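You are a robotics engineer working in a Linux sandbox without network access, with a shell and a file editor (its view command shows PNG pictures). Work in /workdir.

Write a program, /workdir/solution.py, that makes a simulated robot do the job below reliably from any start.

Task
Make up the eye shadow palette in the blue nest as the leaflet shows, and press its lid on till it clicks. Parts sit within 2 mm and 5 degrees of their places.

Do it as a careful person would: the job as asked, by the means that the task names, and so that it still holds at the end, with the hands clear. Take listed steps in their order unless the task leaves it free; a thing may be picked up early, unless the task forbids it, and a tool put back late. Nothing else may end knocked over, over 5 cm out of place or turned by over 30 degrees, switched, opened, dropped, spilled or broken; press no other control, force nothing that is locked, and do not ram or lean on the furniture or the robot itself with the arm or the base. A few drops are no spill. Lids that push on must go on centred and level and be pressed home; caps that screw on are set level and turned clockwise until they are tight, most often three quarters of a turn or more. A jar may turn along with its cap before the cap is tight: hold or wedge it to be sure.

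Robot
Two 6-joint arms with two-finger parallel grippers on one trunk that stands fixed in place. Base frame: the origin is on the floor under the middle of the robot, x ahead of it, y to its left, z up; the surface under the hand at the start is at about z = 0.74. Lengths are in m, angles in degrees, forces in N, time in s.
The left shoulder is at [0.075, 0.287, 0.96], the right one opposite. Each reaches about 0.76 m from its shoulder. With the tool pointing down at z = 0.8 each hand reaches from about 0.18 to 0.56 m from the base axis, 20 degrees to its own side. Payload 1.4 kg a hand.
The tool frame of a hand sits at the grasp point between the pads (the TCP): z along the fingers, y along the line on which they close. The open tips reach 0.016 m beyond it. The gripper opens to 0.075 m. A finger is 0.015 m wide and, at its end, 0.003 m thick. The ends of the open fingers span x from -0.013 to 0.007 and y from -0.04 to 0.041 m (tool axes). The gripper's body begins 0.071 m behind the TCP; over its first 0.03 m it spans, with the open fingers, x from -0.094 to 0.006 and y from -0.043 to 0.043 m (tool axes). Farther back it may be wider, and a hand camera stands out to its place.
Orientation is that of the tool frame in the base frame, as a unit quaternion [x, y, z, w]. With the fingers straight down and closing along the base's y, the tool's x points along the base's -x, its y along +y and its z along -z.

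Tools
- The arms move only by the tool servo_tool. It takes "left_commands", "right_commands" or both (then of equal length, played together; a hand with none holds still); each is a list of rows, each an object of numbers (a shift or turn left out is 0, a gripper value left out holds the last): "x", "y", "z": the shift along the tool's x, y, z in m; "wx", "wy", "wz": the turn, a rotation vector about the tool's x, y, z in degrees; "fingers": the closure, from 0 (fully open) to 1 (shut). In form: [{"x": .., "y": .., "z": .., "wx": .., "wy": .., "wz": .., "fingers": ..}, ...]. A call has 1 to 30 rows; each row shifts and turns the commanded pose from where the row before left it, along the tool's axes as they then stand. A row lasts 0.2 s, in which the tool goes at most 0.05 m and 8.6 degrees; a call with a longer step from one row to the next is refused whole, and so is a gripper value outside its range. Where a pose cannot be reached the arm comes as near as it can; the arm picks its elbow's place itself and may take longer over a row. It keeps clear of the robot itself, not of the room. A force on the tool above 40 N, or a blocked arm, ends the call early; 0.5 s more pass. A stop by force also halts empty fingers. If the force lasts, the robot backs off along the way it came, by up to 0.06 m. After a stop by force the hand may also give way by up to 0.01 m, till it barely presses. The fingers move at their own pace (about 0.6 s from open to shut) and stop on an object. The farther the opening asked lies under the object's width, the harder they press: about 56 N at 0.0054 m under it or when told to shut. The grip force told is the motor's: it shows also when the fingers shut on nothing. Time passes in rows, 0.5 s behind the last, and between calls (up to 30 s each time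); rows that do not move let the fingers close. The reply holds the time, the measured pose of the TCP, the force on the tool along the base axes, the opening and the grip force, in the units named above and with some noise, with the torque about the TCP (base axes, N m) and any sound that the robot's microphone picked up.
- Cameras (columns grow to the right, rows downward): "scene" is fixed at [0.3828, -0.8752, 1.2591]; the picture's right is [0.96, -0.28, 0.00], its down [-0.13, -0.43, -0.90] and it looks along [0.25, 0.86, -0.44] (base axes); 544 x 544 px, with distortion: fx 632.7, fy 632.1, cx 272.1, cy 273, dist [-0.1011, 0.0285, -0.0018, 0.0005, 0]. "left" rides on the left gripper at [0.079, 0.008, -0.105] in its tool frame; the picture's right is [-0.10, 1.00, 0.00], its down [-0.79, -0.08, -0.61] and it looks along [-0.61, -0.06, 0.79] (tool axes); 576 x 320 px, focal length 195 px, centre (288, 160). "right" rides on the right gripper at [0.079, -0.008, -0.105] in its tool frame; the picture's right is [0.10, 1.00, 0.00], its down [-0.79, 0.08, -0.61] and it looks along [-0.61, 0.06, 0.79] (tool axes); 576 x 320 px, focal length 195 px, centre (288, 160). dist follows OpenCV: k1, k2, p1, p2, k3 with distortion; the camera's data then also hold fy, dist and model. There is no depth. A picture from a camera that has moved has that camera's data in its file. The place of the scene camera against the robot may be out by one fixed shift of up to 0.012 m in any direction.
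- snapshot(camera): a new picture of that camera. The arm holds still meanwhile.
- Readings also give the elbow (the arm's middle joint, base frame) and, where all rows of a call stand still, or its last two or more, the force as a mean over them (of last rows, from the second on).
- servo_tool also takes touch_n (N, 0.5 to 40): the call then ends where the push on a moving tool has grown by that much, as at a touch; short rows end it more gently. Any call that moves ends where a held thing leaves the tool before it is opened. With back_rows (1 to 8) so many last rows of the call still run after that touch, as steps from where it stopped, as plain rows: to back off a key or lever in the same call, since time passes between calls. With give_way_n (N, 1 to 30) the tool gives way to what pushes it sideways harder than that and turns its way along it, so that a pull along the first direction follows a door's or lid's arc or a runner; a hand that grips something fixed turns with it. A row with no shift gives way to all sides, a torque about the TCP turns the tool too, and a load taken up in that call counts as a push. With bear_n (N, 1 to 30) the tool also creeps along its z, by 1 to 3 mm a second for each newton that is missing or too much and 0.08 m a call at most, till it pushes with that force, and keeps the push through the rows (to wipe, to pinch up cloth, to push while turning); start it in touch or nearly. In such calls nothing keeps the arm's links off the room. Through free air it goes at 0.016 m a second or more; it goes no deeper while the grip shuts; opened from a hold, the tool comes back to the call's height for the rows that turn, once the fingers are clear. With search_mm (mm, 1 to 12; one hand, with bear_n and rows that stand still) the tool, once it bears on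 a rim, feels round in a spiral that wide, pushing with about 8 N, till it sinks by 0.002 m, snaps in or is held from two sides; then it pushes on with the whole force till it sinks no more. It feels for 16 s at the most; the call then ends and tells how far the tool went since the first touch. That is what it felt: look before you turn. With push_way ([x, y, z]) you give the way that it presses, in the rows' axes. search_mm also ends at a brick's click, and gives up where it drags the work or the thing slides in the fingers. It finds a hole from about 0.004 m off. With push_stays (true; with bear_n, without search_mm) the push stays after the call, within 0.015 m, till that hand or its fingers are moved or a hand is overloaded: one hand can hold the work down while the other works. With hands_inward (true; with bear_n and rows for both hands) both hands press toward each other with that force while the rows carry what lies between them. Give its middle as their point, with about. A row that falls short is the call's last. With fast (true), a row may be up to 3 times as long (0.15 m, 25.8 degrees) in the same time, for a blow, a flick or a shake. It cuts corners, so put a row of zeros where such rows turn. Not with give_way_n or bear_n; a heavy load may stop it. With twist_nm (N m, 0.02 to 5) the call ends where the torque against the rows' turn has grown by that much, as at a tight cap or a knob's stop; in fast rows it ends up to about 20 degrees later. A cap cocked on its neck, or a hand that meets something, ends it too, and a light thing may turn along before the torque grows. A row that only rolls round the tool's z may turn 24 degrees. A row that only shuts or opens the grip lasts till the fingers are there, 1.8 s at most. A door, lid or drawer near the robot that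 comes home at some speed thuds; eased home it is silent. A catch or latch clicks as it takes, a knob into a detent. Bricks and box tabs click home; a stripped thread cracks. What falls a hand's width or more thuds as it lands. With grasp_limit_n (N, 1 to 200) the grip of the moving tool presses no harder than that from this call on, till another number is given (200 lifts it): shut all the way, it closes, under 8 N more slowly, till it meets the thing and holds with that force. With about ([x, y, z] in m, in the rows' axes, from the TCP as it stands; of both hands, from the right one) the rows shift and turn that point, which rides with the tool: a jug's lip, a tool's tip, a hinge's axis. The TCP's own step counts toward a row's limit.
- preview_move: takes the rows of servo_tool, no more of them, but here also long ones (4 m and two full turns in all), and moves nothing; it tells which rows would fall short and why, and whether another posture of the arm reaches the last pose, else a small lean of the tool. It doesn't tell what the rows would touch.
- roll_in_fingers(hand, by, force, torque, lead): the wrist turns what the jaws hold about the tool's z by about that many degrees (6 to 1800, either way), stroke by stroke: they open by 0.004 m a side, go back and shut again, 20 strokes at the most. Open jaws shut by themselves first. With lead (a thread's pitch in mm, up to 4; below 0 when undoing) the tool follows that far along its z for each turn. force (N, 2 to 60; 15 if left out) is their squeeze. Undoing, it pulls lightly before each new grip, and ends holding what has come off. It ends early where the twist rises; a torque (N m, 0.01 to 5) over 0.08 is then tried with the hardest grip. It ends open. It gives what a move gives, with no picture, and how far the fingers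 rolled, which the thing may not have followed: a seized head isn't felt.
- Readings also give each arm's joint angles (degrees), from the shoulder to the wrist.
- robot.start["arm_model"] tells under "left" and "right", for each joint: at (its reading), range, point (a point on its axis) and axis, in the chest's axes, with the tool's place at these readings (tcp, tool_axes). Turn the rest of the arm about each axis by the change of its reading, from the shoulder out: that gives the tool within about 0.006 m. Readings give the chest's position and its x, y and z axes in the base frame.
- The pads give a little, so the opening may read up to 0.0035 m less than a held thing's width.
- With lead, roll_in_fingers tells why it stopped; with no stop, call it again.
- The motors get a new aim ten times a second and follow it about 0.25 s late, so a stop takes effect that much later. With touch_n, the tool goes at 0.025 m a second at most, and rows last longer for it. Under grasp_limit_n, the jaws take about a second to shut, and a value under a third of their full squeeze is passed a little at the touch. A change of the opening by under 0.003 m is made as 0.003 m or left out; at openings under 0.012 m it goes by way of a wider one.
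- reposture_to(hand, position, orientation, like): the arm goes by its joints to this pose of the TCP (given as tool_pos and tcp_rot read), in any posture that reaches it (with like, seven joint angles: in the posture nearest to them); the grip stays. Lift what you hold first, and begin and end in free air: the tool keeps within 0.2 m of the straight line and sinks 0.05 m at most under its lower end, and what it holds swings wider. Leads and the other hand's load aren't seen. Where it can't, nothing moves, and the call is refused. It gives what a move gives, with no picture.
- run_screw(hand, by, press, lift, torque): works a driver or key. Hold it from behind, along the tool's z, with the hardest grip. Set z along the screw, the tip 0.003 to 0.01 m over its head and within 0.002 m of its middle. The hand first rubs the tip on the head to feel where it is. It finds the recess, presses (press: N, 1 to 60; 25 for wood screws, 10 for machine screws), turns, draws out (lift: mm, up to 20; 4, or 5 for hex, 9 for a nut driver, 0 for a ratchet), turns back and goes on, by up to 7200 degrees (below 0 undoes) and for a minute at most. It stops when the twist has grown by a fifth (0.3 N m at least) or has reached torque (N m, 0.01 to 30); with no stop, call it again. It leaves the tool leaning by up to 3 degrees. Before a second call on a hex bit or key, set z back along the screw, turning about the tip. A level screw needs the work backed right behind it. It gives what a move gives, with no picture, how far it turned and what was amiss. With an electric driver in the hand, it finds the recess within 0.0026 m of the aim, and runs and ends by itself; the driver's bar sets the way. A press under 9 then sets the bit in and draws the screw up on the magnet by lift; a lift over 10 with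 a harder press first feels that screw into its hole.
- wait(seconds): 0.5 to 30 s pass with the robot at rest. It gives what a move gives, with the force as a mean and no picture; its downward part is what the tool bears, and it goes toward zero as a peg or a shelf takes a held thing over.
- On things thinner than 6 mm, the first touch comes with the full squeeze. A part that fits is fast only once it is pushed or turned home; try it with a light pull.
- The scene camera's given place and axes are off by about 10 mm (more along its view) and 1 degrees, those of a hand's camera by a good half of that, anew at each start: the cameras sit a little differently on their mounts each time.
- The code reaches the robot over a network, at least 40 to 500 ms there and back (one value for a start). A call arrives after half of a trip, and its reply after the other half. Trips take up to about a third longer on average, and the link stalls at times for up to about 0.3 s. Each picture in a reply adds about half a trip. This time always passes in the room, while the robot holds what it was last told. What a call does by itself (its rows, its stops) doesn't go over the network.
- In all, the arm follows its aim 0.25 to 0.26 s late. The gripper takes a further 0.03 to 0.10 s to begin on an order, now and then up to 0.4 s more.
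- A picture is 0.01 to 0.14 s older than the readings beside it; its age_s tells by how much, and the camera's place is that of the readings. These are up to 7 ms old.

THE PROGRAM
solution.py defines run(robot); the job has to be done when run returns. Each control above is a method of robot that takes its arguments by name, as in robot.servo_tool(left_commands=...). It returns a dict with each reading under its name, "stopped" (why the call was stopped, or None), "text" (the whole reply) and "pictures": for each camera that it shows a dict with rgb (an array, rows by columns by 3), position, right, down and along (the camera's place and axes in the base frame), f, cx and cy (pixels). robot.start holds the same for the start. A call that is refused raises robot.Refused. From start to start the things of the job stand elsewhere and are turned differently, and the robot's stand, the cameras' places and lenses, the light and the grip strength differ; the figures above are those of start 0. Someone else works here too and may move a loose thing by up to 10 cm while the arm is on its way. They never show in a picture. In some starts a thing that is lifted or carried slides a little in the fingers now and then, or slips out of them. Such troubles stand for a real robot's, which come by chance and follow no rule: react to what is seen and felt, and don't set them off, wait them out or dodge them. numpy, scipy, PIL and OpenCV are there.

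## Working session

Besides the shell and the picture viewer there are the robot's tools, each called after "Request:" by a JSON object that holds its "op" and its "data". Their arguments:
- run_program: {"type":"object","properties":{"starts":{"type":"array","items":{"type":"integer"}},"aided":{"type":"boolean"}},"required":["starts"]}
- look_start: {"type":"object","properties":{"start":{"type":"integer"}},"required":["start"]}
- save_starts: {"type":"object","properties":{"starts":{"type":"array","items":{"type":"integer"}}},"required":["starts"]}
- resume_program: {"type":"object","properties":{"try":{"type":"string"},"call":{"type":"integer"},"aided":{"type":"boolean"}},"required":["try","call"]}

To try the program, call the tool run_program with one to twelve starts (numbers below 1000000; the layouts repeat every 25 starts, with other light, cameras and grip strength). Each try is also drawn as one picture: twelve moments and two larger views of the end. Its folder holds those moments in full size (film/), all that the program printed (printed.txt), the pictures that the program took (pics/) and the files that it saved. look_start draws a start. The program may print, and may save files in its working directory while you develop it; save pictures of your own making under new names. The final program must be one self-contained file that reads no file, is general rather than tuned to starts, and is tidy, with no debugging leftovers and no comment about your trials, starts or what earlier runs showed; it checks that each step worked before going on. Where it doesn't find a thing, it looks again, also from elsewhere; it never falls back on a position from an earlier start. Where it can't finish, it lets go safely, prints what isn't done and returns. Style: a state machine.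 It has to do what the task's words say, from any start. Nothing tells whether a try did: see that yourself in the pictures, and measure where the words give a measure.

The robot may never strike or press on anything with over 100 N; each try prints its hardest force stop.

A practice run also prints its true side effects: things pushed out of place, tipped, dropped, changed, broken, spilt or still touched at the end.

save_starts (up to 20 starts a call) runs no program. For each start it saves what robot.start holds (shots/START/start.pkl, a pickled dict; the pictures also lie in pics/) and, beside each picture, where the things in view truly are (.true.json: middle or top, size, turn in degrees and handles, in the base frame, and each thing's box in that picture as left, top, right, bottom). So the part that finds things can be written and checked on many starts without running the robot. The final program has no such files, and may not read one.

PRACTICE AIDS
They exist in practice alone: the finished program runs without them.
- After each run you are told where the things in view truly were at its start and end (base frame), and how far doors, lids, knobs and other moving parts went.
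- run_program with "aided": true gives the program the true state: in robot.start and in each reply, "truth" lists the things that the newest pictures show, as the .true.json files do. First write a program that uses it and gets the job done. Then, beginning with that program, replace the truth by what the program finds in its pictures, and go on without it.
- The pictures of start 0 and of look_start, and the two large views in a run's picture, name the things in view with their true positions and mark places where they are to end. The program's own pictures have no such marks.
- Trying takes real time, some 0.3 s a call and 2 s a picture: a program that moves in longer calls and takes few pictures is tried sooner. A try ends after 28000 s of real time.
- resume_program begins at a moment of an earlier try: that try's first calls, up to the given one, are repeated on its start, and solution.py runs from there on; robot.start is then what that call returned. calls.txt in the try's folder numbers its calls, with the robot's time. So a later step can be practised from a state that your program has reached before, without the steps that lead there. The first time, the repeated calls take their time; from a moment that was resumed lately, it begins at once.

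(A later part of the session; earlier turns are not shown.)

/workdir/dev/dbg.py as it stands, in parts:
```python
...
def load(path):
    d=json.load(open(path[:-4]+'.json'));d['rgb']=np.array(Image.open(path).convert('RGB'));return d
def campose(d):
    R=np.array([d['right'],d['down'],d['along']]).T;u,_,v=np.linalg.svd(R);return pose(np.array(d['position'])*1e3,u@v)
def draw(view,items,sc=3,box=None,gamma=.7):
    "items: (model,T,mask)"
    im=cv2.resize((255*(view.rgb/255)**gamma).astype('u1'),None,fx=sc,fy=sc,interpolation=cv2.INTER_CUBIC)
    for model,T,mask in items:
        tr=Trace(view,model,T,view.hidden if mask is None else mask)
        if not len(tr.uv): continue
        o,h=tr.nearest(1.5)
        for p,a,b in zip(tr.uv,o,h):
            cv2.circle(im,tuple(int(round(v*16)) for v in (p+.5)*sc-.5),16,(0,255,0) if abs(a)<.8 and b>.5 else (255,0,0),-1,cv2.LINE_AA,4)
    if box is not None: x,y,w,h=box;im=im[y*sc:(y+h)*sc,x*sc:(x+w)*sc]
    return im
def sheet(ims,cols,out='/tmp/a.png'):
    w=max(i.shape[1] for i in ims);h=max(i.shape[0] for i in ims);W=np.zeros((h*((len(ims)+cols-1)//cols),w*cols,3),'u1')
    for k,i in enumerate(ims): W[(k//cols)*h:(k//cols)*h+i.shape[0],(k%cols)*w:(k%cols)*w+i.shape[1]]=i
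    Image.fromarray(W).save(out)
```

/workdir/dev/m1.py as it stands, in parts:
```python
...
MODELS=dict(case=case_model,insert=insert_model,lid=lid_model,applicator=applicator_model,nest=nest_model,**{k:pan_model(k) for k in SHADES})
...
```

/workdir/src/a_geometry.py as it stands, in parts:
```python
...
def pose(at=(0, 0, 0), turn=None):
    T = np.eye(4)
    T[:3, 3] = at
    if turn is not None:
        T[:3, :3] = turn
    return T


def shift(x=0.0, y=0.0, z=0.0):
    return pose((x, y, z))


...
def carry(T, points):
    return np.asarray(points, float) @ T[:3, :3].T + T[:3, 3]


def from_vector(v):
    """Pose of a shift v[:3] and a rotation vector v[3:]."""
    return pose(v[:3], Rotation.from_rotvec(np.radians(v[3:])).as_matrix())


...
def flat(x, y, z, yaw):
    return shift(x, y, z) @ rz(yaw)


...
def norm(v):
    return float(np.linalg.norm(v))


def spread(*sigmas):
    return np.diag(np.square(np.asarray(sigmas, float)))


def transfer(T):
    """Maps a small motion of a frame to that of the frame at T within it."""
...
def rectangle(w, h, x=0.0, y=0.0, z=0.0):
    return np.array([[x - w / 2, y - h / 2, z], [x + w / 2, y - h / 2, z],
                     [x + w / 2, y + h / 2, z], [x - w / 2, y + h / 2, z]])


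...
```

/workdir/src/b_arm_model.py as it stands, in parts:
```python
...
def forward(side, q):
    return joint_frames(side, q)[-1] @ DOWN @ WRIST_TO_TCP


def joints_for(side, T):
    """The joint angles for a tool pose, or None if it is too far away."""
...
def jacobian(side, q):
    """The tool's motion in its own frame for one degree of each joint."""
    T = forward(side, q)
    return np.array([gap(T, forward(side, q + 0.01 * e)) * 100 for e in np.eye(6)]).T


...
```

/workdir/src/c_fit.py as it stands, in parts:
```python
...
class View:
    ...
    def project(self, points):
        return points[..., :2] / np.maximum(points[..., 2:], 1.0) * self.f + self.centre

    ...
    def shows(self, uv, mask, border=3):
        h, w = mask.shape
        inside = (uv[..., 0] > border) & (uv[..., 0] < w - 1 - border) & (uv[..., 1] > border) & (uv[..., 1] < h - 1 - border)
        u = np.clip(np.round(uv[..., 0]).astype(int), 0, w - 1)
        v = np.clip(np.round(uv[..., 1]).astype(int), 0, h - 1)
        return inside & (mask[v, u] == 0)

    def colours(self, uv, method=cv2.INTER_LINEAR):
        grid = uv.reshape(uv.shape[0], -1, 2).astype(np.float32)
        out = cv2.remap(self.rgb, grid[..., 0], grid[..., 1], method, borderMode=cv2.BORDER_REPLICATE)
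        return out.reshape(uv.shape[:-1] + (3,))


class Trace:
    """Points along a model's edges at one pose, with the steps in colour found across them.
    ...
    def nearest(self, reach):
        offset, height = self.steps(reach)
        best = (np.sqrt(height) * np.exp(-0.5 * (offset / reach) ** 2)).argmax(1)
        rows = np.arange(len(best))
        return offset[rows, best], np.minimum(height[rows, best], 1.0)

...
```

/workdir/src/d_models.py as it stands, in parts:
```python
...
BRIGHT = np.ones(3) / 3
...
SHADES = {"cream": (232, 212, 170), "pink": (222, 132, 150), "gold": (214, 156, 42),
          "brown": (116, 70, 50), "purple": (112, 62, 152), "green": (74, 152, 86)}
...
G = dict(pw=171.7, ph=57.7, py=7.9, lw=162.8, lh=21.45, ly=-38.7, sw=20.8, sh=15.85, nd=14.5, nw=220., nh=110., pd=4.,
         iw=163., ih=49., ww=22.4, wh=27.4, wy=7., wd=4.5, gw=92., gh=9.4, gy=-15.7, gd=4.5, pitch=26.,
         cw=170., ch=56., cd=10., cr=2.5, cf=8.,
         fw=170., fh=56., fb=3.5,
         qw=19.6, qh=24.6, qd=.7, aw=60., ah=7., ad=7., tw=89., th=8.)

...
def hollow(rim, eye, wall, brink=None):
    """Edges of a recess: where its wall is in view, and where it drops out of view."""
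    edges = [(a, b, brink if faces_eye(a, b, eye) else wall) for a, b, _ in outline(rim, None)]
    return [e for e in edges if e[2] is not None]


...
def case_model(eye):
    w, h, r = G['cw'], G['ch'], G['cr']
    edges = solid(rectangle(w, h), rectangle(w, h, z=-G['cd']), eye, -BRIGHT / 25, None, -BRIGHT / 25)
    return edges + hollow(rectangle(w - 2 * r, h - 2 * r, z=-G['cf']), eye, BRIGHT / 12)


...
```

View /tmp/a.png

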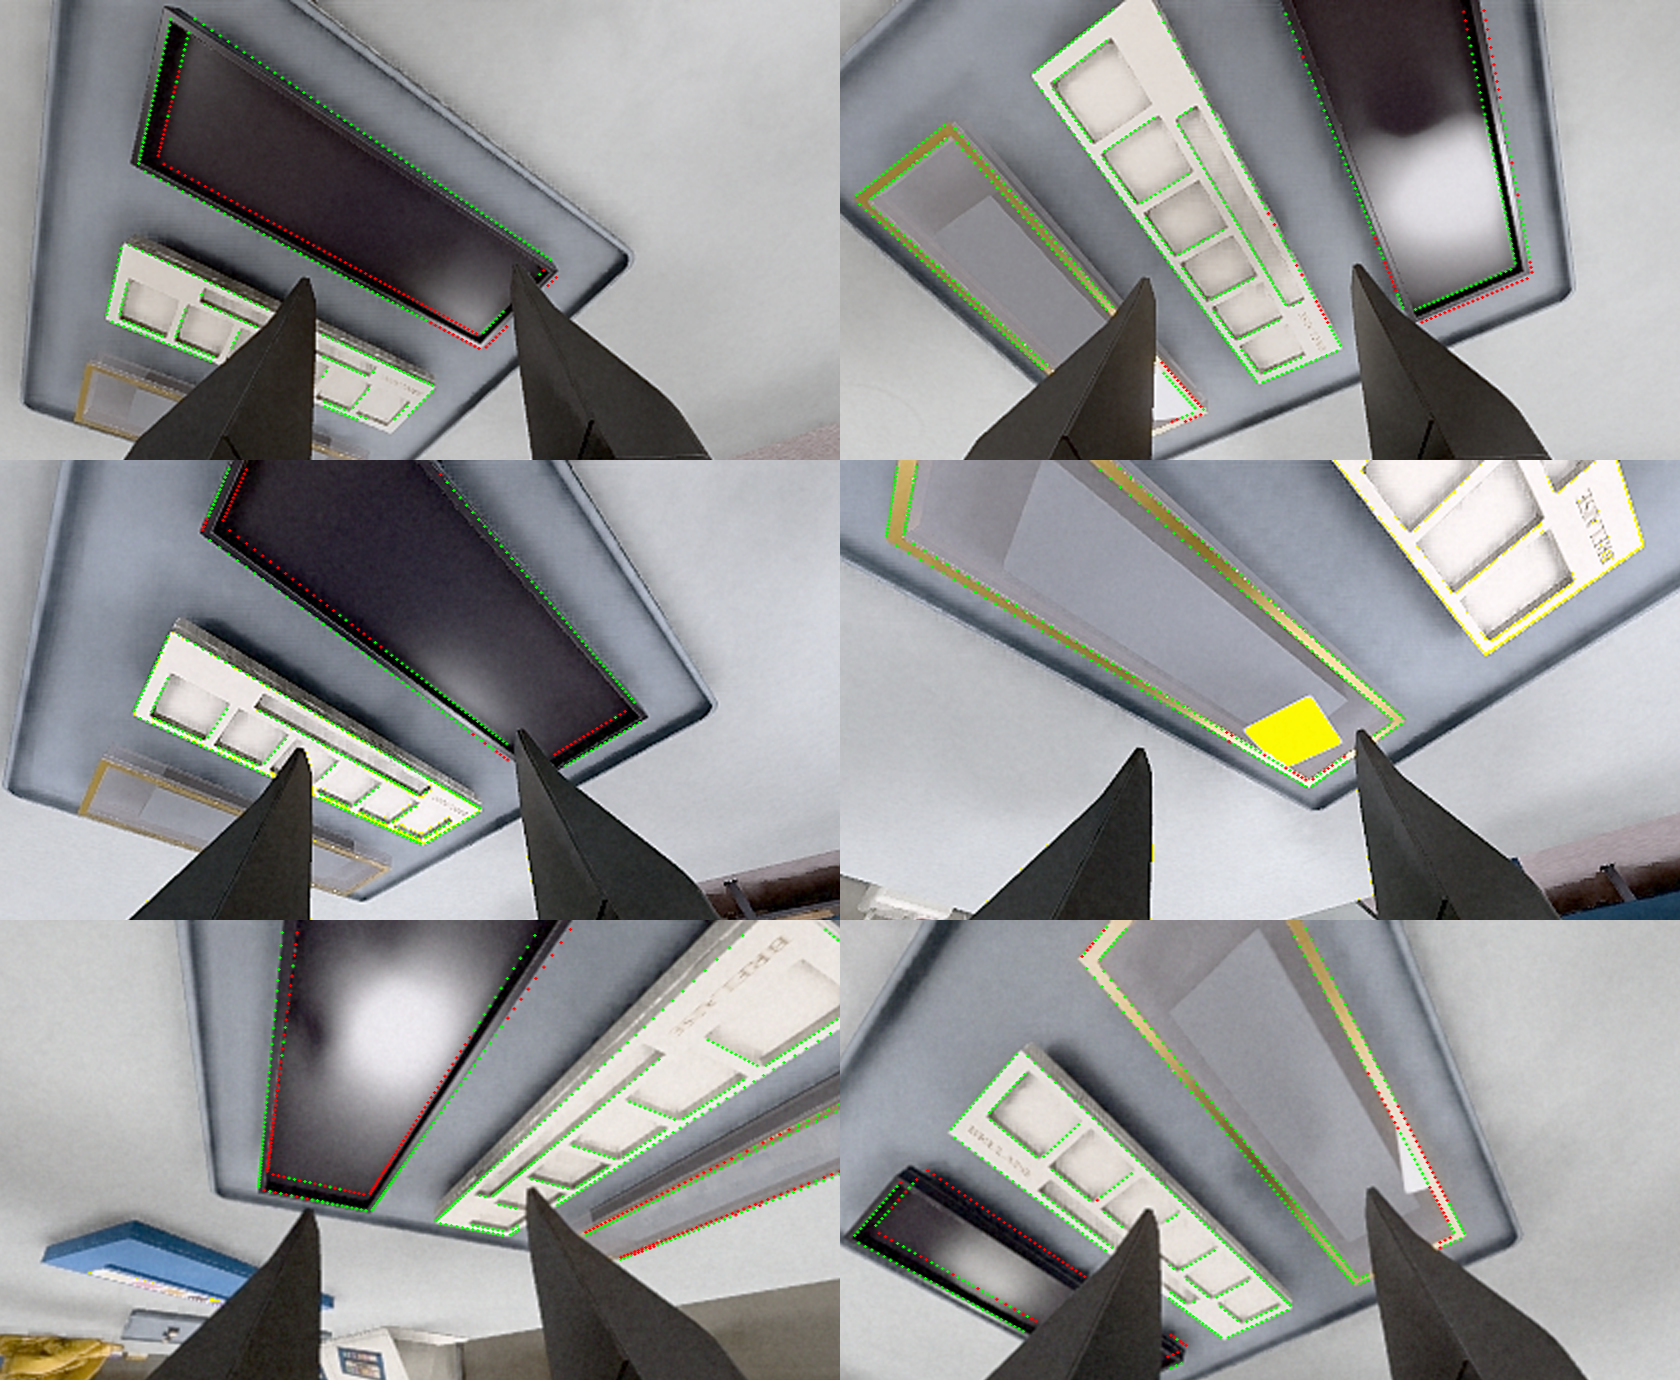

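```bash
cd /workdir/dev && sed -i "s/(255\*(view.rgb\/255)\*\*gamma)/(255*np.clip(view.rgb\/255,0,1)**gamma)/" dbg.py && cat > ba.py <<'E'
from m1 import *
def ba(views,things,keys,free,its=4,reach=1.5):
    """views: list of dict(v,C,items=[(thing key, model name, mask)]); things: key->pose; free: key->dof indices"""
    idx={};n=len(keys)
    for k,d in free.items(): idx[k]=list(range(n,n+len(d)));n+=len(d)
    for it in range(its):
        H=np.eye(n)*.05;b=np.zeros(n);keep=[];stat={}
        for V in views:
            v=V['v'];Js=[];Cs=[];rs=[];ws=[]
            for key,name,mask in V['items']:
                model=MODELS[name];T=inv(V['C'])@things[key];tr=Trace(v,model,T,v.hidden if mask is None else mask)
                if len(tr.uv)<3: continue
                o,h=tr.nearest(reach);p=tr.uv+o[:,None]*tr.normal;eye=inv(T)[:3,3];E0=len(model(eye))
                def res():
                    E=model(eye)
                    if len(E)!=E0: return r
                    a=v.project(carry(T,[q[0] for q in E]))[tr.edge];c=v.project(carry(T,[q[1] for q in E]))[tr.edge]
                    t=c-a;t/=np.linalg.norm(t,axis=1,keepdims=True);return ((p-a)*np.c_[t[:,1],-t[:,0]]).sum(1)
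                r=res();J=np.zeros((len(r),n))
                for i,k in enumerate(keys):
                    G[k]+=1e-3;J[:,i]=(r-res())/1e-3;G[k]-=1e-3
                if key in free: J[:,idx[key]]=tr.jacobian[:,free[key]]
                Js.append(J);Cs.append(-tr.jacobian@transfer(T));rs.append(r)
                ws.append(h/(1+(r/(reach/3))**2)**2/(.3**2+np.bincount(tr.edge)[tr.edge]*.12**2))
                stat.setdefault(name,[]).append(np.where(h>.5,np.abs(r),9))
            if not rs: keep.append(None);continue
            J,Cj,r,w=np.vstack(Js),np.vstack(Cs),np.concatenate(rs),np.concatenate(ws)
            A=np.linalg.inv((Cj.T*w)@Cj+np.eye(6)*.02);B=(Cj.T*w)@J;c=Cj.T@(w*r)
            H+=(J.T*w)@J-B.T@A@B;b+=J.T@(w*r)-B.T@A@c;keep.append((A,B,c))
        x=np.linalg.solve(H,b)
        for k,d in zip(keys,x): G[k]+=d
        for k,d in free.items():
            e=np.zeros(6);e[d]=x[idx[k]];things[k]=things[k]@from_vector(e)
        for V,kp in zip(views,keep):
            if kp: V['C']=V['C']@from_vector(kp[0]@(kp[2]-kp[1]@x))
    sd=np.sqrt(np.diag(np.linalg.inv(H)))
    print(' '.join(f'{k}={G[k]:.2f}({s:.2f})' for k,s in zip(keys,sd)))
    print({k:(round(float(np.median(np.concatenate(v))),2),round(float((np.concatenate(v)<.8).mean()),2)) for k,v in stat.items()})
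def setup(OBS,names,ref):
    views={};things={}
    for o in OBS:
        if o['n'] not in names: continue
        V=views.setdefault((o['s'],o['k']),dict(v=o['v'],C=o['C'],items=[],id=(o['s'],o['k'])));V['items'].append(((o['s'],o['n']),o['n'],None));things[o['s'],o['n']]=o['W']
        if o['n']==ref: V['C']=o['W']@inv(o['T']);V['ref']=1
    return list(views.values()),things
E
cat > m2.py <<'E'
from ba import *
OBS=pickle.load(open('/tmp/obs.pkl','rb'))
views,things=setup(OBS,['insert'],'insert');G['floors']=1
ba(views,things,['ih','ww','wh','wy','wd','gw','gh','gy','gd','pitch'],{},reach=2.5)
ba(views,things,['ih','ww','wh','wy','wd','gw','gh','gy','gd','pitch'],{})
views,things=setup(OBS,['insert','lid'],'insert');views=[V for V in views if 'ref' in V]
for r in(2.5,1.5): ba(views,things,['fw','fh','fb'],{k:[0,1,2,5] for k in things if k[1]=='lid'},reach=r)
for s in(3,9,17): print(gap(things[s,'insert'],things[s,'lid']))
views,things=setup(OBS,['insert','case'],'insert');views=[V for V in views if 'ref' in V]
G['cf']=6.
for r in(3,2,1.5): ba(views,things,['cw','ch','cd','cr','cf'],{k:[0,1,2,5] for k in things if k[1]=='case'},reach=r)
for s in(3,9,17): print(gap(things[s,'insert'],things[s,'case']))
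ims=[draw(V['v'],[(MODELS[n],inv(V['C'])@things[k],None) for k,n,_ in V['items']],2,(80,0,420,200),.5) for V in views if len(V['items'])==2][::3][:6]
sheet(ims,2)
E
python m2.py
```

```text
ih=48.81(0.05) ww=22.37(0.03) wh=27.34(0.04) wy=6.94(0.02) wd=3.49(0.01) gw=92.32(0.06) gh=9.50(0.05) gy=-15.69(0.03) gd=3.42(0.03) pitch=26.07(0.01)
{'insert': (0.1, 0.95)}
ih=48.79(0.06) ww=22.44(0.04) wh=27.34(0.05) wy=6.94(0.02) wd=3.48(0.02) gw=92.36(0.06) gh=9.51(0.05) gy=-15.69(0.03) gd=3.41(0.03) pitch=26.07(0.01)
{'insert': (0.09, 0.95)}
fw=170.52(0.08) fh=56.12(0.06) fb=3.54(0.02)
{'insert': (0.1, 0.95), 'lid': (0.31, 0.9)}
fw=170.47(0.09) fh=55.95(0.06) fb=3.46(0.02)
{'insert': (0.1, 0.95), 'lid': (0.29, 0.88)}
[ 0.11 88.37  0.7   0.    0.   -0.05]
[ 0.2  88.35  0.85  0.    0.   -0.01]
[ 0.02 88.31  0.86  0.    0.   -0.05]
cw=170.47(0.13) ch=55.98(0.08) cd=8.56(0.16) cr=2.90(0.06) cf=5.27(0.08)
{'insert': (0.1, 0.95), 'case': (0.2, 0.74)}
cw=170.38(0.14) ch=55.94(0.08) cd=8.76(0.18) cr=2.85(0.07) cf=5.43(0.09)
{'insert': (0.1, 0.95), 'case': (0.16, 0.75)}
cw=170.32(0.14) ch=55.86(0.09) cd=8.98(0.19) cr=2.77(0.07) cf=5.56(0.09)
{'insert': (0.1, 0.95), 'case': (0.15, 0.76)}
[ -0.03 -88.45  -0.02   0.     0.    -0.02]
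[ -0.17 -88.21  -0.28   0.     0.    -0.05]
[  0.11 -88.35  -0.09   0.     0.     0.06]
```

View /tmp/a.png

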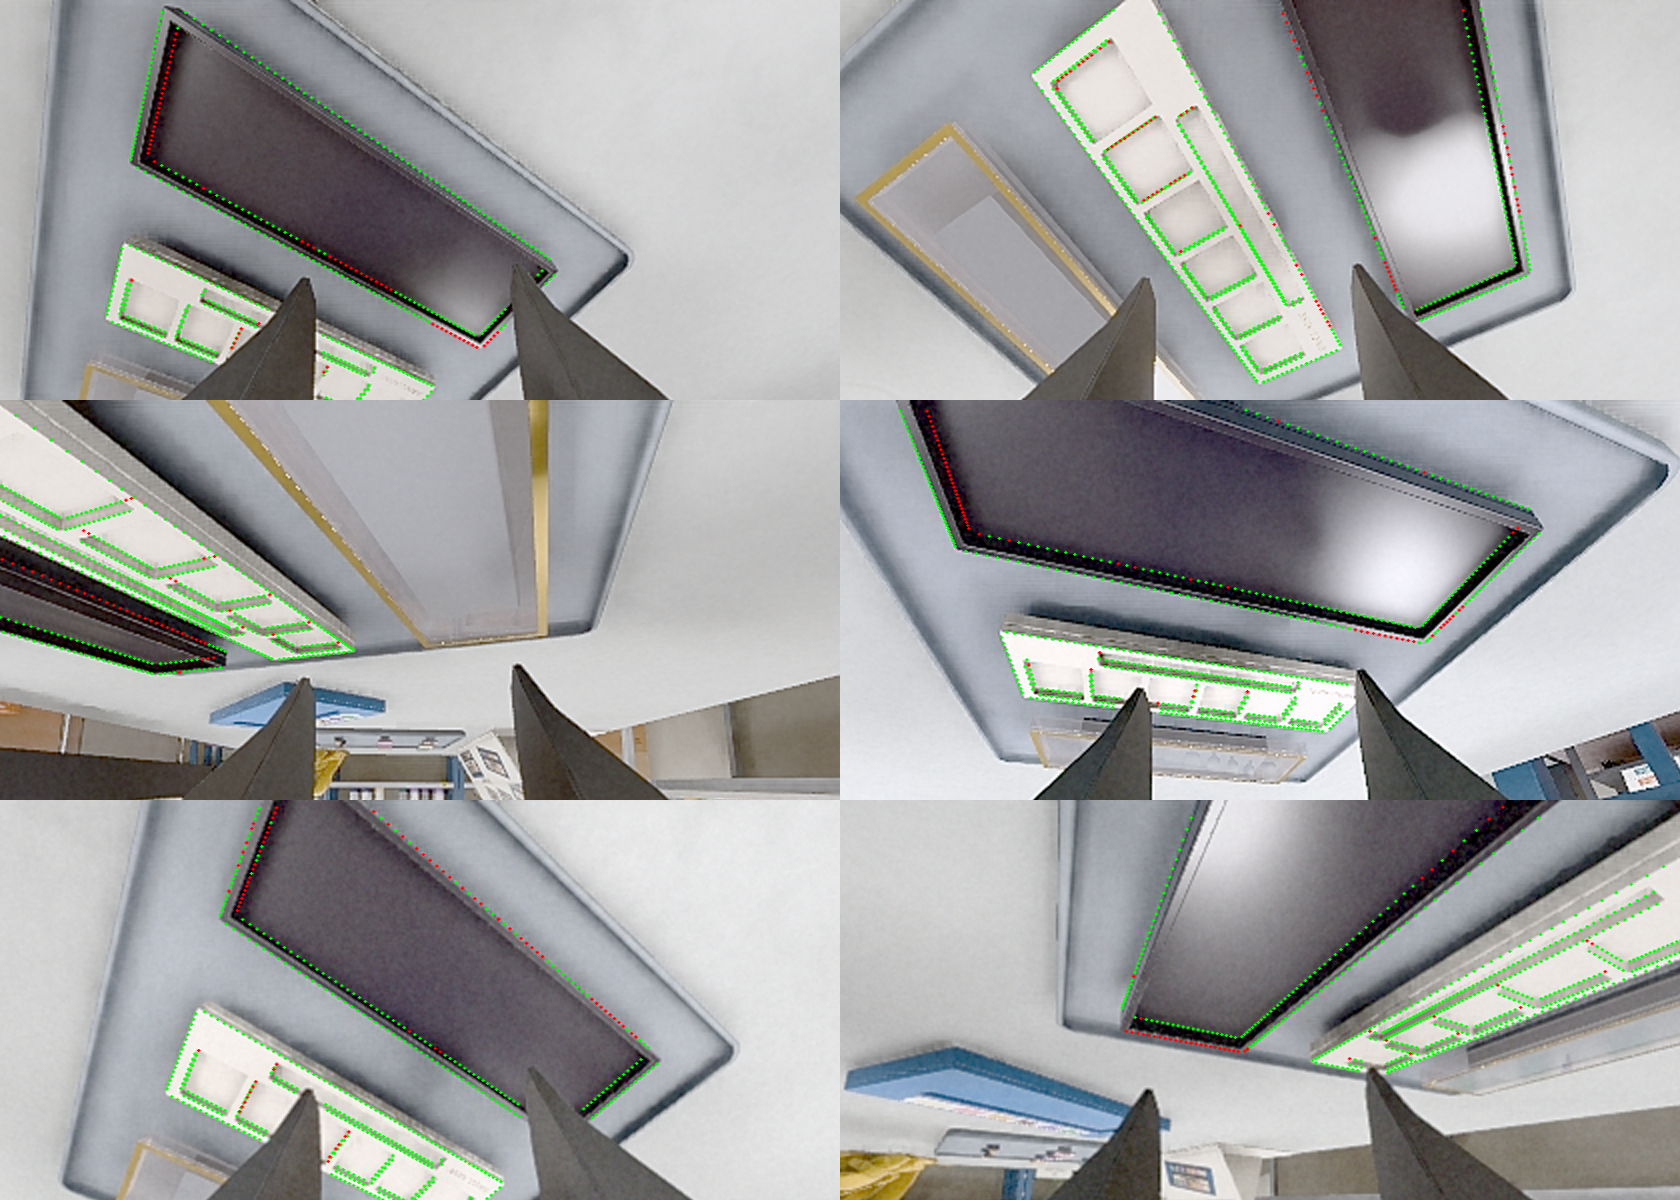

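```bash
cd /workdir && python - <<'E'
s=open('src/d_models.py').read()
s=s.replace("iw=163., ih=49., ww=22.4, wh=27.4, wy=7., wd=4.5, gw=92., gh=9.4, gy=-15.7, gd=4.5, pitch=26.,","iw=162.55, ih=48.65, ww=22.4, wh=27.3, wy=6.92, wd=3.5, gw=92.1, gh=9.5, gy=-15.65, gd=3.5, pitch=26.,")
s=s.replace("cw=170., ch=56., cd=10., cr=2.5, cf=8.,","cw=170., ch=55.8, cd=9.3, cr=2.9, cf=5.6,").replace("fw=170., fh=56., fb=3.5,","fw=170., fh=55.8, fb=3.45,")
s=s.replace("    return edges + hollow(rectangle(w - 2 * r, h - 2 * r, z=-G['cf']), eye, BRIGHT / 12)","    edges += hollow(rectangle(w - 2 * r, h - 2 * r), eye, -BRIGHT / 12)\n    return edges + hollow(rectangle(w - 2 * r, h - 2 * r, z=-G['cf']), eye, BRIGHT / 12)")
open('src/d_models.py','w').write(s)
E
cd dev && cat > m3.py <<'E'
from ba import *
OBS=pickle.load(open('/tmp/obs.pkl','rb'))
views,things=setup(OBS,['insert','case'],'insert');views=[V for V in views if 'ref' in V]
for r in(2,1.5): ba(views,things,['cw','ch','cd','cr','cf'],{k:[0,1,2,5] for k in things if k[1]=='case'},reach=r)
for s in(3,9,17): print(gap(things[s,'insert'],things[s,'case']))
views,things=setup(OBS,list(SHADES)+['applicator'],None)
for s in(3,9,17):
    for k,n in enumerate(ORDER):
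        if n!='purple': things[s,n]=things[s,'purple']@shift((k%3-1)*68,80*(k<3))
G.update(ab=.8,an=5.,af=1.5)
fr={k:[0,1,2,5] for k in things if k[1]=='applicator'}
for r in(2.5,1.5): ba(views,things,['qw','qh','qd','aw','ah','ad','tw','th','an','af'],fr,reach=r)
for s in(3,9,17): print(gap(things[s,'purple'],things[s,'applicator']))
# single-view errors
err={}
for V in views:
    if len(V['items'])<4: continue
    for k,n,_ in V['items']:
        T=inv(V['C'])@things[k]
        if norm(T[:3,3])>190: continue
        f=fit(V['v'],MODELS[n],T,spread(3,3,3,.3,.3,2),None,False);d=f.T[:3,3]-T[:3,3];r=T[:3,3]/norm(T[:3,3])
        err.setdefault(n,[]).append((k[0],d@r,norm(d-(d@r)*r),np.sqrt(r@T[:3,:3]@f.cov[:3,:3]@T[:3,:3].T@r)))
for n,e in err.items():
    e=np.array(e);print(n,len(e),'depth',e[:,1].mean().round(2),e[:,1].std().round(2),[e[e[:,0]==s,1].mean().round(2) for s in(3,9,17)],'across',e[:,2].mean().round(2),'claimed',e[:,3].mean().round(2))
ims=[draw(V['v'],[(MODELS[n],inv(V['C'])@things[k],None) for k,n,_ in V['items']],3,(130,0,290,140),.7) for V in views if V['id'] in[(3,25),(3,27),(9,24),(17,26)]]
sheet(ims,2)
E
python m3.py
```

```text
cw=169.70(0.13) ch=55.64(0.07) cd=8.87(0.16) cr=2.75(0.03) cf=5.55(0.04)
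{'insert': (0.08, 0.99), 'case': (0.17, 0.79)}
cw=169.69(0.14) ch=55.68(0.08) cd=8.82(0.17) cr=2.77(0.03) cf=5.53(0.04)
{'insert': (0.08, 0.99), 'case': (0.15, 0.81)}
[  0.05 -88.24   0.02   0.     0.    -0.01]
[ -0.16 -88.05  -0.14   0.     0.    -0.11]
[ -0.03 -88.14  -0.03   0.     0.     0.03]
qw=19.77(0.02) qh=24.78(0.03) qd=0.39(0.03) aw=58.19(0.09) ah=7.00(0.05) ad=5.67(0.08) tw=88.77(0.15) th=7.59(0.05) an=4.01(0.23) af=0.74(0.12)
{'purple': (0.18, 0.96), 'applicator': (0.2, 0.92), 'gold': (0.11, 1.0), 'pink': (0.21, 1.0), 'green': (0.12, 1.0), 'brown': (0.22, 1.0), 'cream': (0.41, 0.8)}
qw=19.78(0.02) qh=24.79(0.03) qd=0.35(0.03) aw=58.16(0.10) ah=7.00(0.05) ad=5.63(0.09) tw=88.66(0.16) th=7.56(0.06) an=4.10(0.25) af=0.67(0.13)
{'purple': (0.17, 0.94), 'applicator': (0.19, 0.92), 'gold': (0.1, 1.0), 'pink': (0.2, 0.98), 'green': (0.11, 1.0), 'brown': (0.2, 1.0), 'cream': (0.4, 0.77)}
[  0.11 -85.11  -0.31   0.     0.     0.07]
[ -0.03 -84.86  -0.41   0.     0.     0.  ]
[ -0.06 -85.23  -0.51   0.     0.     0.13]
applicator 21 depth -0.11 1.05 [np.float64(-0.43), np.float64(0.11), np.float64(0.16)] across 0.13 claimed 0.91
purple 30 depth 1.71 1.51 [np.float64(2.04), np.float64(0.78), np.float64(2.18)] across 0.12 claimed 1.01
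pink 11 depth -2.05 1.0 [np.float64(-2.59), np.float64(-1.44), np.float64(-1.95)] across 0.08 claimed 1.1
gold 16 depth -0.52 1.27 [np.float64(-0.57), np.float64(-0.84), np.float64(-0.14)] across 0.07 claimed 1.1
cream 14 depth -3.68 2.52 [np.float64(-4.35), np.float64(-4.0), np.float64(-2.34)] across 0.36 claimed 1.46
brown 7 depth 1.82 1.22 [np.float64(2.87), np.float64(1.03), np.float64(1.06)] across 0.06 claimed 0.99
green 2 depth 0.49 0.28 [np.float64(0.21), np.float64(nan), np.float64(0.77)] across 0.01 claimed 0.85/workdir/dev/m3.py:24: RuntimeWarning: Mean of empty slice.
  e=np.array(e);print(n,len(e),'depth',e[:,1].mean().round(2),e[:,1].std().round(2),[e[e[:,0]==s,1].mean().round(2) for s in(3,9,17)],'across',e[:,2].mean().round(2),'claimed',e[:,3].mean().round(2))
numpy/_core/_methods.py:144: RuntimeWarning: invalid value encountered in scalar divide
  ret = ret.dtype.type(ret / rcount)
```

View /tmp/a.png

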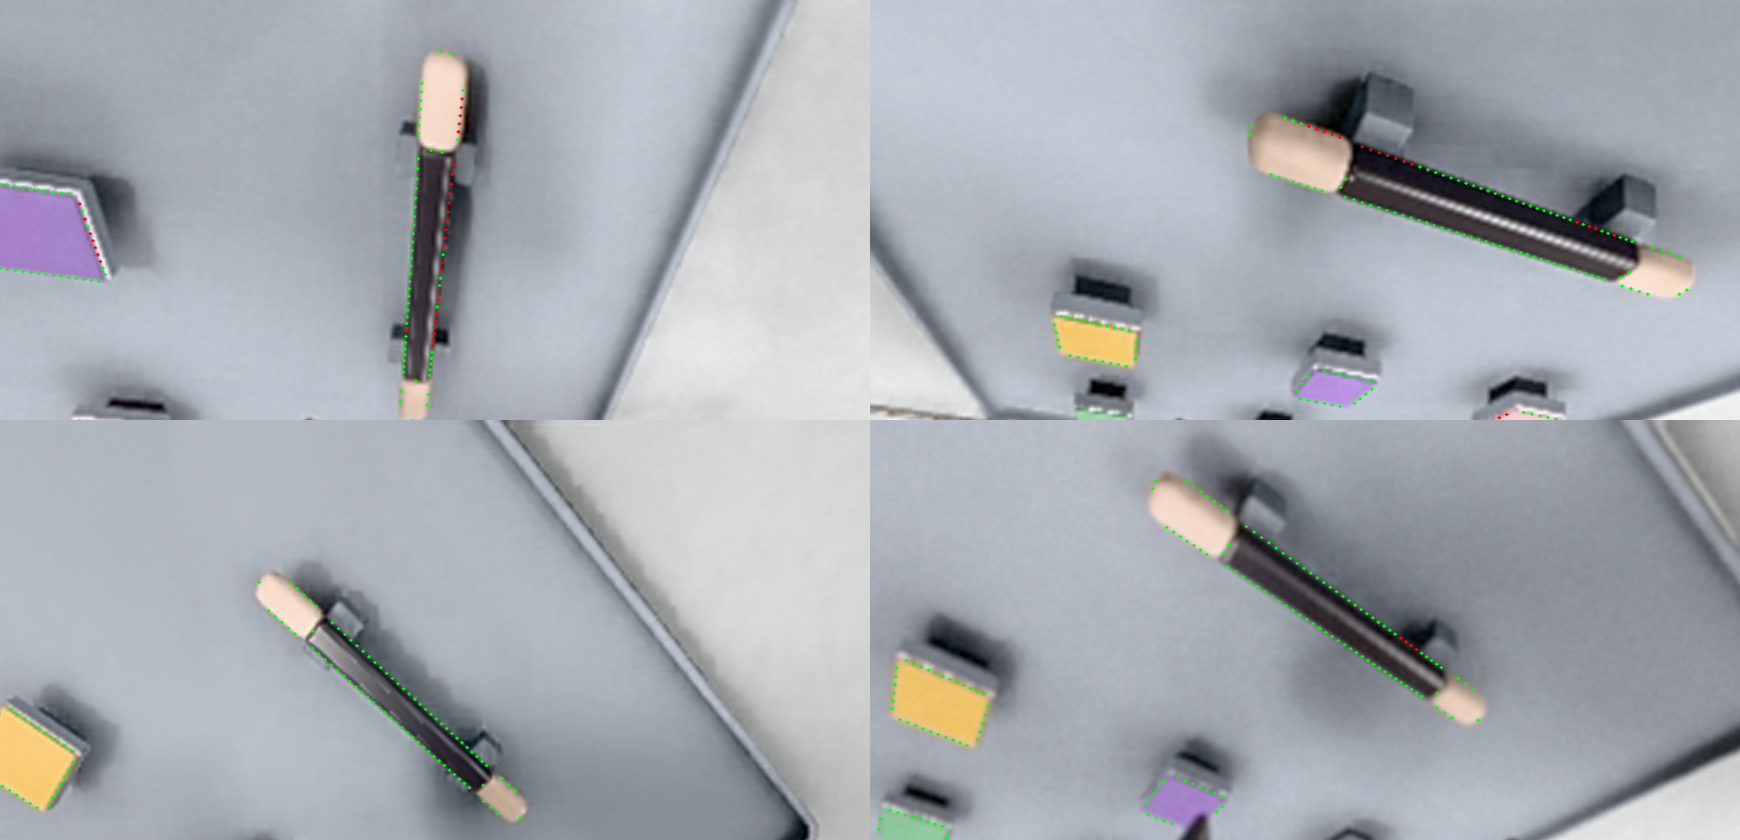

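```bash
cd /workdir && python - <<'E'
s=open('src/d_models.py').read()
s=s.replace("cw=170., ch=55.8, cd=9.3, cr=2.9, cf=5.6,","cw=169.8, ch=55.7, cd=8.9, cr=2.8, cf=5.55,").replace("qw=19.6, qh=24.6, qd=.7, aw=60., ah=7., ad=7., tw=89., th=8.","qw=19.8, qh=24.8, qd=.35, aw=58.2, ah=7., ad=5.65, tw=88.7, th=7.6, ab=.8, an=4.1, af=.7")
open('src/d_models.py','w').write(s)
E
cd dev && cat > m4.py <<'E'
from ba import *
OBS=pickle.load(open('/tmp/obs.pkl','rb'))
views,things=setup(OBS,list(SHADES)+['applicator'],None)
for s in(3,9,17):
    for k,n in enumerate(ORDER):
        if n!='purple': things[s,n]=things[s,'purple']@shift((k%3-1)*68,80*(k<3))
fr={k:[0,1,2,5] for k in things if k[1]=='applicator'}
for r in(2.5,1.5): ba(views,things,['qw'],fr,reach=r)
col={}
for V in views:
    for k,n,_ in V['items']:
        T=inv(V['C'])@things[k];uv=V['v'].project(carry(T,rectangle(8,8) if n!='applicator' else rectangle(74,1)))
        if V['v'].shows(uv,V['v'].hidden).all(): col.setdefault((n,k[0]),[]).append(np.median(V['v'].colours(uv[None])[0],0))
for k,c in sorted(col.items()): print(k,np.mean(c,0).round(),np.std(c,0).round())
for V in views: V['raw']=V['v'].rgb.copy()
for g in(1,1.5,2.2):
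  err={}
  for V in views:
    if len(V['items'])<4: continue
    V['v'].rgb=(170*(V['raw']/170)**g/g**.5).astype('f')
    for k,n,_ in V['items']:
        T=inv(V['C'])@things[k]
        if norm(T[:3,3])>190: continue
        f=fit(V['v'],MODELS[n],T,spread(9,9,9,.3,.3,2),None,False);d=f.T[:3,3]-T[:3,3];r=T[:3,3]/norm(T[:3,3])
        err.setdefault(n,[]).append((d@r,norm(d-(d@r)*r)))
  print(g,{n:tuple(np.round([np.mean(e,0)[0],np.std(e,0)[0],np.mean(e,0)[1]],2).tolist()) for n,e in err.items()})
E
python m4.py
```

```text
qw=19.79(0.02)
{'purple': (0.17, 0.96), 'applicator': (0.2, 0.92), 'gold': (0.11, 1.0), 'pink': (0.21, 1.0), 'green': (0.11, 1.0), 'brown': (0.21, 1.0), 'cream': (0.42, 0.79)}
qw=19.77(0.02)
{'purple': (0.17, 0.95), 'applicator': (0.18, 0.92), 'gold': (0.1, 1.0), 'pink': (0.2, 0.98), 'green': (0.1, 1.0), 'brown': (0.2, 1.0), 'cream': (0.4, 0.78)}
('applicator', 3) [227. 192. 170.] [9. 7. 5.]
('applicator', 9) [224. 188. 165.] [13. 12. 12.]
('applicator', 17) [215. 181. 160.] [15. 14. 14.]
('brown', 3) [153.  98.  70.] [5. 2. 2.]
('brown', 9) [146.  94.  67.] [6. 6. 8.]
('brown', 17) [147.  95.  70.] [1. 2. 4.]
('cream', 3) [234. 220. 198.] [11. 11. 12.]
('cream', 9) [243. 226. 201.] [6. 8. 8.]
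('cream', 17) [232. 216. 194.] [8. 8. 8.]
('gold', 3) [232. 174.  76.] [14. 13. 19.]
('gold', 9) [234. 175.  74.] [7. 5. 9.]
('gold', 17) [219. 164.  71.] [31. 26. 31.]
('green', 3) [108. 173. 122.] [3. 5. 4.]
('green', 9) [107. 170. 120.] [4. 6. 4.]
('green', 17) [110. 174. 123.] [ 8. 11.  9.]
('pink', 3) [234. 162. 176.] [11. 14. 14.]
('pink', 9) [227. 149. 163.] [19. 16. 17.]
('pink', 17) [227. 155. 169.] [11. 12. 12.]
('purple', 3) [131.  91. 175.] [18. 16. 23.]
('purple', 9) [131.  93. 174.] [19. 17. 22.]
('purple', 17) [118.  80. 157.] [20. 18. 25.]
1 {'applicator': (0.19, 2.95, 0.29), 'purple': (2.21, 2.2, 0.12), 'pink': (-2.65, 1.65, 0.07), 'gold': (-0.54, 1.56, 0.07), 'cream': (-6.74, 4.38, 0.23), 'brown': (2.17, 1.53, 0.06), 'green': (0.61, 0.3, 0.01)}
1.5 {'applicator': (0.13, 3.02, 0.34), 'purple': (3.29, 2.48, 0.27), 'pink': (0.75, 1.57, 0.18), 'gold': (1.12, 1.06, 0.15), 'cream': (-3.01, 2.9, 0.21), 'brown': (3.28, 1.45, 0.21), 'green': (3.13, 0.3, 0.21)}
2.2 {'applicator': (0.66, 4.16, 0.5), 'purple': (3.41, 3.56, 0.52), 'pink': (2.85, 2.46, 0.32), 'gold': (2.53, 1.55, 0.26), 'cream': (0.28, 1.83, 0.24), 'brown': (1.79, 4.07, 0.39), 'green': (4.69, 0.8, 0.32)}
```

```bash
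cd /workdir
cat > solution.py <<'E'
import sys; sys.path.insert(0,'/workdir/dev')
from dbg import *
DEAD=np.array([.18,.45,.45,.45,.32,.26])
class A:
    def __init__(s,r,h):
        s.r=r;s.side=h;s.take(r.start);s.c=s.q.copy();s.way=np.zeros(6);s.log=[]
    def take(s,o):
        s.o=o;s.T=pose(np.array(o[s.side+'_tool_pos'])*1e3,Rotation.from_quat(o[s.side+'_tcp_rot']).as_matrix());s.q=joints_for(s.side,s.T)
    def go(s,T,tag,n0=1,still=0,k=1.):
        g=joints_for(s.side,T);d=g-s.q;way=np.where(abs(d)>.02,np.sign(d),s.way)
        c0=s.c+k*DEAD*(way-s.way);c1=c0+d
        n=max(n0,int(np.ceil(max(np.abs(d).max()/5,norm(gap(s.T,T)[:3])/25))))
        P=[forward(s.side,c) for c in [s.c]+[c0+d*i/n for i in range(0 if n>1 else 1,n+1)]]
        rows=[dict(zip(('x','y','z','wx','wy','wz'),map(float,gap(a,b)*[.001,.001,.001,1,1,1]))) for a,b in zip(P,P[1:])]+[{}]*still
        q0=s.q;w0=s.way
        for i in range(0,len(rows),30): s.take(s.r.servo_tool(**{s.side+'_commands':rows[i:i+30]}))
        s.c=c1;s.way=way
        e=dict(tag=tag,q0=q0,g=g,q=s.q,c=c1,way=way,w0=w0,T=T,R=s.T,j=s.o[s.side+'_joint angles'],F=s.o[s.side+'_force']);s.log.append(e)
        if tag in('fine','in'):
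            p=s.r.snapshot(camera=s.side)['pictures'][s.side] if len(s.log)%7==0 else None
            if p: e['snap']=campose(p)@inv(MOUNTS[s.side])
def run(robot):
    rng=np.random.default_rng(int(robot.start['left_tool_pos'][0]*1e4));out={}
    for h,s in(('left',1),('right',-1)):
        a=A(robot,h)
        for k in range(9):
            while 1:
                T=flat(rng.uniform(330,560),s*rng.uniform(60,380),830,rng.uniform(-120,120))@DOWN@ry(-rng.choice([0,0,15,28]));q=joints_for(h,T)
                if q is not None and (q>JOINT_LOW+8).all() and (q<JOINT_HIGH-8).all() and q[2]>32 and joints_for(h,shift(z=30)@T) is not None: break
            a.go(shift(z=30)@T,'far',still=1)
            n0=[1,3,6][k%3]
            a.go(shift(z=12)@T,'mid%d'%n0,n0=max(2,n0))
            T=T@from_vector(rng.normal(size=6)*[.7,.7,.3,.2,.2,.3])
            a.go(shift(z=6)@T,'near%d'%n0,n0=n0)
            for i in range(2): a.go(shift(z=6)@T,'fine',n0=n0)
            a.go(T,'in%d'%n0,n0=n0)
        out[h]=a.log
        a.go(flat(280,s*350,900,0)@DOWN,'far')
    pickle.dump(out,open('log.pkl','wb'))
E
```

```text
(no output)
```

Request:
{"op": "run_program", "data": {"starts": [1,2], "aided": true}}

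```text
start 1: the program ran to its end; ended at 258 s after 117 calls; force stops 0; side effects: none; picture: runs/009_start1/film.png
truly, at the start (base frame, m): palette nest middle [0.409, -0.007, 0.748], turned -50.0 degrees; palette case middle [0.467, 0.409, 0.757], turned -106.0 degrees; palette insert middle [0.552, 0.385, 0.757], turned -106.0 degrees; eye shadow pan middle [0.619, -0.257, 0.756], turned -106.0 degrees; eye shadow pan middle [0.6, -0.322, 0.756], turned -106.0 degrees; eye shadow pan middle [0.581, -0.388, 0.756], turned -106.0 degrees; eye shadow pan middle [0.542, -0.235, 0.756], turned -106.0 degrees; eye shadow pan middle [0.523, -0.301, 0.756], turned -106.0 degrees; eye shadow pan middle [0.505, -0.366, 0.756], turned -106.0 degrees; shadow applicator middle [0.441, -0.277, 0.756], turned -106.0 degrees; palette lid middle [0.636, 0.36, 0.757], turned -106.0 degrees; gift box middle [0.19, 0.74, 0.885], turned 0.0 degrees; yellow t-shirt middle [0.31, -0.686, 0.775], its own corners (two of the hem, then the upper outer ends) [[0.305, -0.767, 0.742], [0.287, -0.691, 0.741], [0.408, -0.67, 0.741], [0.237, -0.747, 0.743]], the middle of its top edge [0.362, -0.594, 0.742], 17% lying open; gift box lid middle [0.19, 0.817, 0.977], turned to 110.0 degrees (shut 0.0, open 115.0); small parcel middle [0.4, 0.8, 0.9], turned 0.0 degrees; first palette tray middle [0.552, 0.385, 0.75], turned -106.0 degrees
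truly, at the end (base frame, m): palette nest middle [0.409, -0.007, 0.748], turned -50.0 degrees; palette case middle [0.467, 0.409, 0.757], turned -106.0 degrees; palette insert middle [0.552, 0.385, 0.757], turned -106.0 degrees; eye shadow pan middle [0.619, -0.257, 0.756], turned -106.0 degrees; eye shadow pan middle [0.6, -0.322, 0.756], turned -106.0 degrees; eye shadow pan middle [0.581, -0.388, 0.756], turned -106.0 degrees; eye shadow pan middle [0.542, -0.235, 0.756], turned -106.0 degrees; eye shadow pan middle [0.523, -0.301, 0.756], turned -106.0 degrees; eye shadow pan middle [0.505, -0.366, 0.756], turned -106.0 degrees; shadow applicator middle [0.441, -0.277, 0.756], turned -106.0 degrees; palette lid middle [0.636, 0.36, 0.757], turned -106.0 degrees; second palette tray middle [0.518, -0.299, 0.746], turned -106.0 degrees; first palette tray middle [0.552, 0.385, 0.75], turned -106.0 degrees; yellow t-shirt middle [0.31, -0.686, 0.775], its own corners (two of the hem, then the upper outer ends) [[0.305, -0.767, 0.742], [0.287, -0.691, 0.741], [0.408, -0.67, 0.741], [0.237, -0.747, 0.743]], the middle of its top edge [0.362, -0.594, 0.742], 17% lying open; gift box middle [0.19, 0.74, 0.885], turned 0.0 degrees; blusher tester middle [0.36, -0.626, 0.561], turned -90.0 degrees
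truly, parts that move: gift box lid turns from 0 (shut) to 115 (open) degrees: 110 at the start, 110 to 110 on the way, 110 at the end

start 2: the program ran to its end; ended at 208 s after 115 calls; force stops 0; side effects: none; picture: runs/009_start2/film.png
truly, at the start (base frame, m): palette nest middle [0.397, 0.038, 0.748], turned -102.0 degrees; palette case middle [0.46, 0.411, 0.757], turned -109.0 degrees; palette insert middle [0.544, 0.382, 0.757], turned -109.0 degrees; eye shadow pan middle [0.61, -0.244, 0.756], turned -89.0 degrees; eye shadow pan middle [0.611, -0.312, 0.756], turned -89.0 degrees; eye shadow pan middle [0.613, -0.38, 0.756], turned -89.0 degrees; eye shadow pan middle [0.53, -0.245, 0.756], turned -89.0 degrees; eye shadow pan middle [0.531, -0.313, 0.756], turned -89.0 degrees; eye shadow pan middle [0.533, -0.381, 0.756], turned -89.0 degrees; shadow applicator middle [0.446, -0.315, 0.756], turned -89.0 degrees; palette lid middle [0.627, 0.353, 0.757], turned -109.0 degrees; yellow t-shirt middle [0.31, -0.686, 0.775], its own corners (two of the hem, then the upper outer ends) [[0.305, -0.767, 0.742], [0.287, -0.691, 0.741], [0.408, -0.67, 0.741], [0.237, -0.747, 0.743]], the middle of its top edge [0.362, -0.594, 0.742], 17% lying open; second palette tray middle [0.526, -0.313, 0.746], turned -89.0 degrees; first palette tray middle [0.544, 0.382, 0.75], turned -109.0 degrees
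truly, at the end (base frame, m): palette nest middle [0.397, 0.038, 0.748], turned -102.0 degrees; palette case middle [0.46, 0.411, 0.757], turned -109.0 degrees; palette insert middle [0.544, 0.382, 0.757], turned -109.0 degrees; eye shadow pan middle [0.61, -0.244, 0.756], turned -89.0 degrees; eye shadow pan middle [0.611, -0.312, 0.756], turned -89.0 degrees; eye shadow pan middle [0.613, -0.38, 0.756], turned -89.0 degrees; eye shadow pan middle [0.53, -0.245, 0.756], turned -89.0 degrees; eye shadow pan middle [0.531, -0.313, 0.756], turned -89.0 degrees; eye shadow pan middle [0.533, -0.381, 0.756], turned -89.0 degrees; shadow applicator middle [0.446, -0.315, 0.756], turned -89.0 degrees; palette lid middle [0.627, 0.353, 0.757], turned -109.0 degrees; second palette tray middle [0.526, -0.313, 0.746], turned -89.0 degrees; first palette tray middle [0.544, 0.382, 0.75], turned -109.0 degrees; yellow t-shirt middle [0.31, -0.686, 0.775], its own corners (two of the hem, then the upper outer ends) [[0.305, -0.767, 0.742], [0.287, -0.691, 0.741], [0.408, -0.67, 0.741], [0.237, -0.747, 0.743]], the middle of its top edge [0.362, -0.594, 0.742], 17% lying open; gift box middle [0.19, 0.74, 0.885], turned 0.0 degrees
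```

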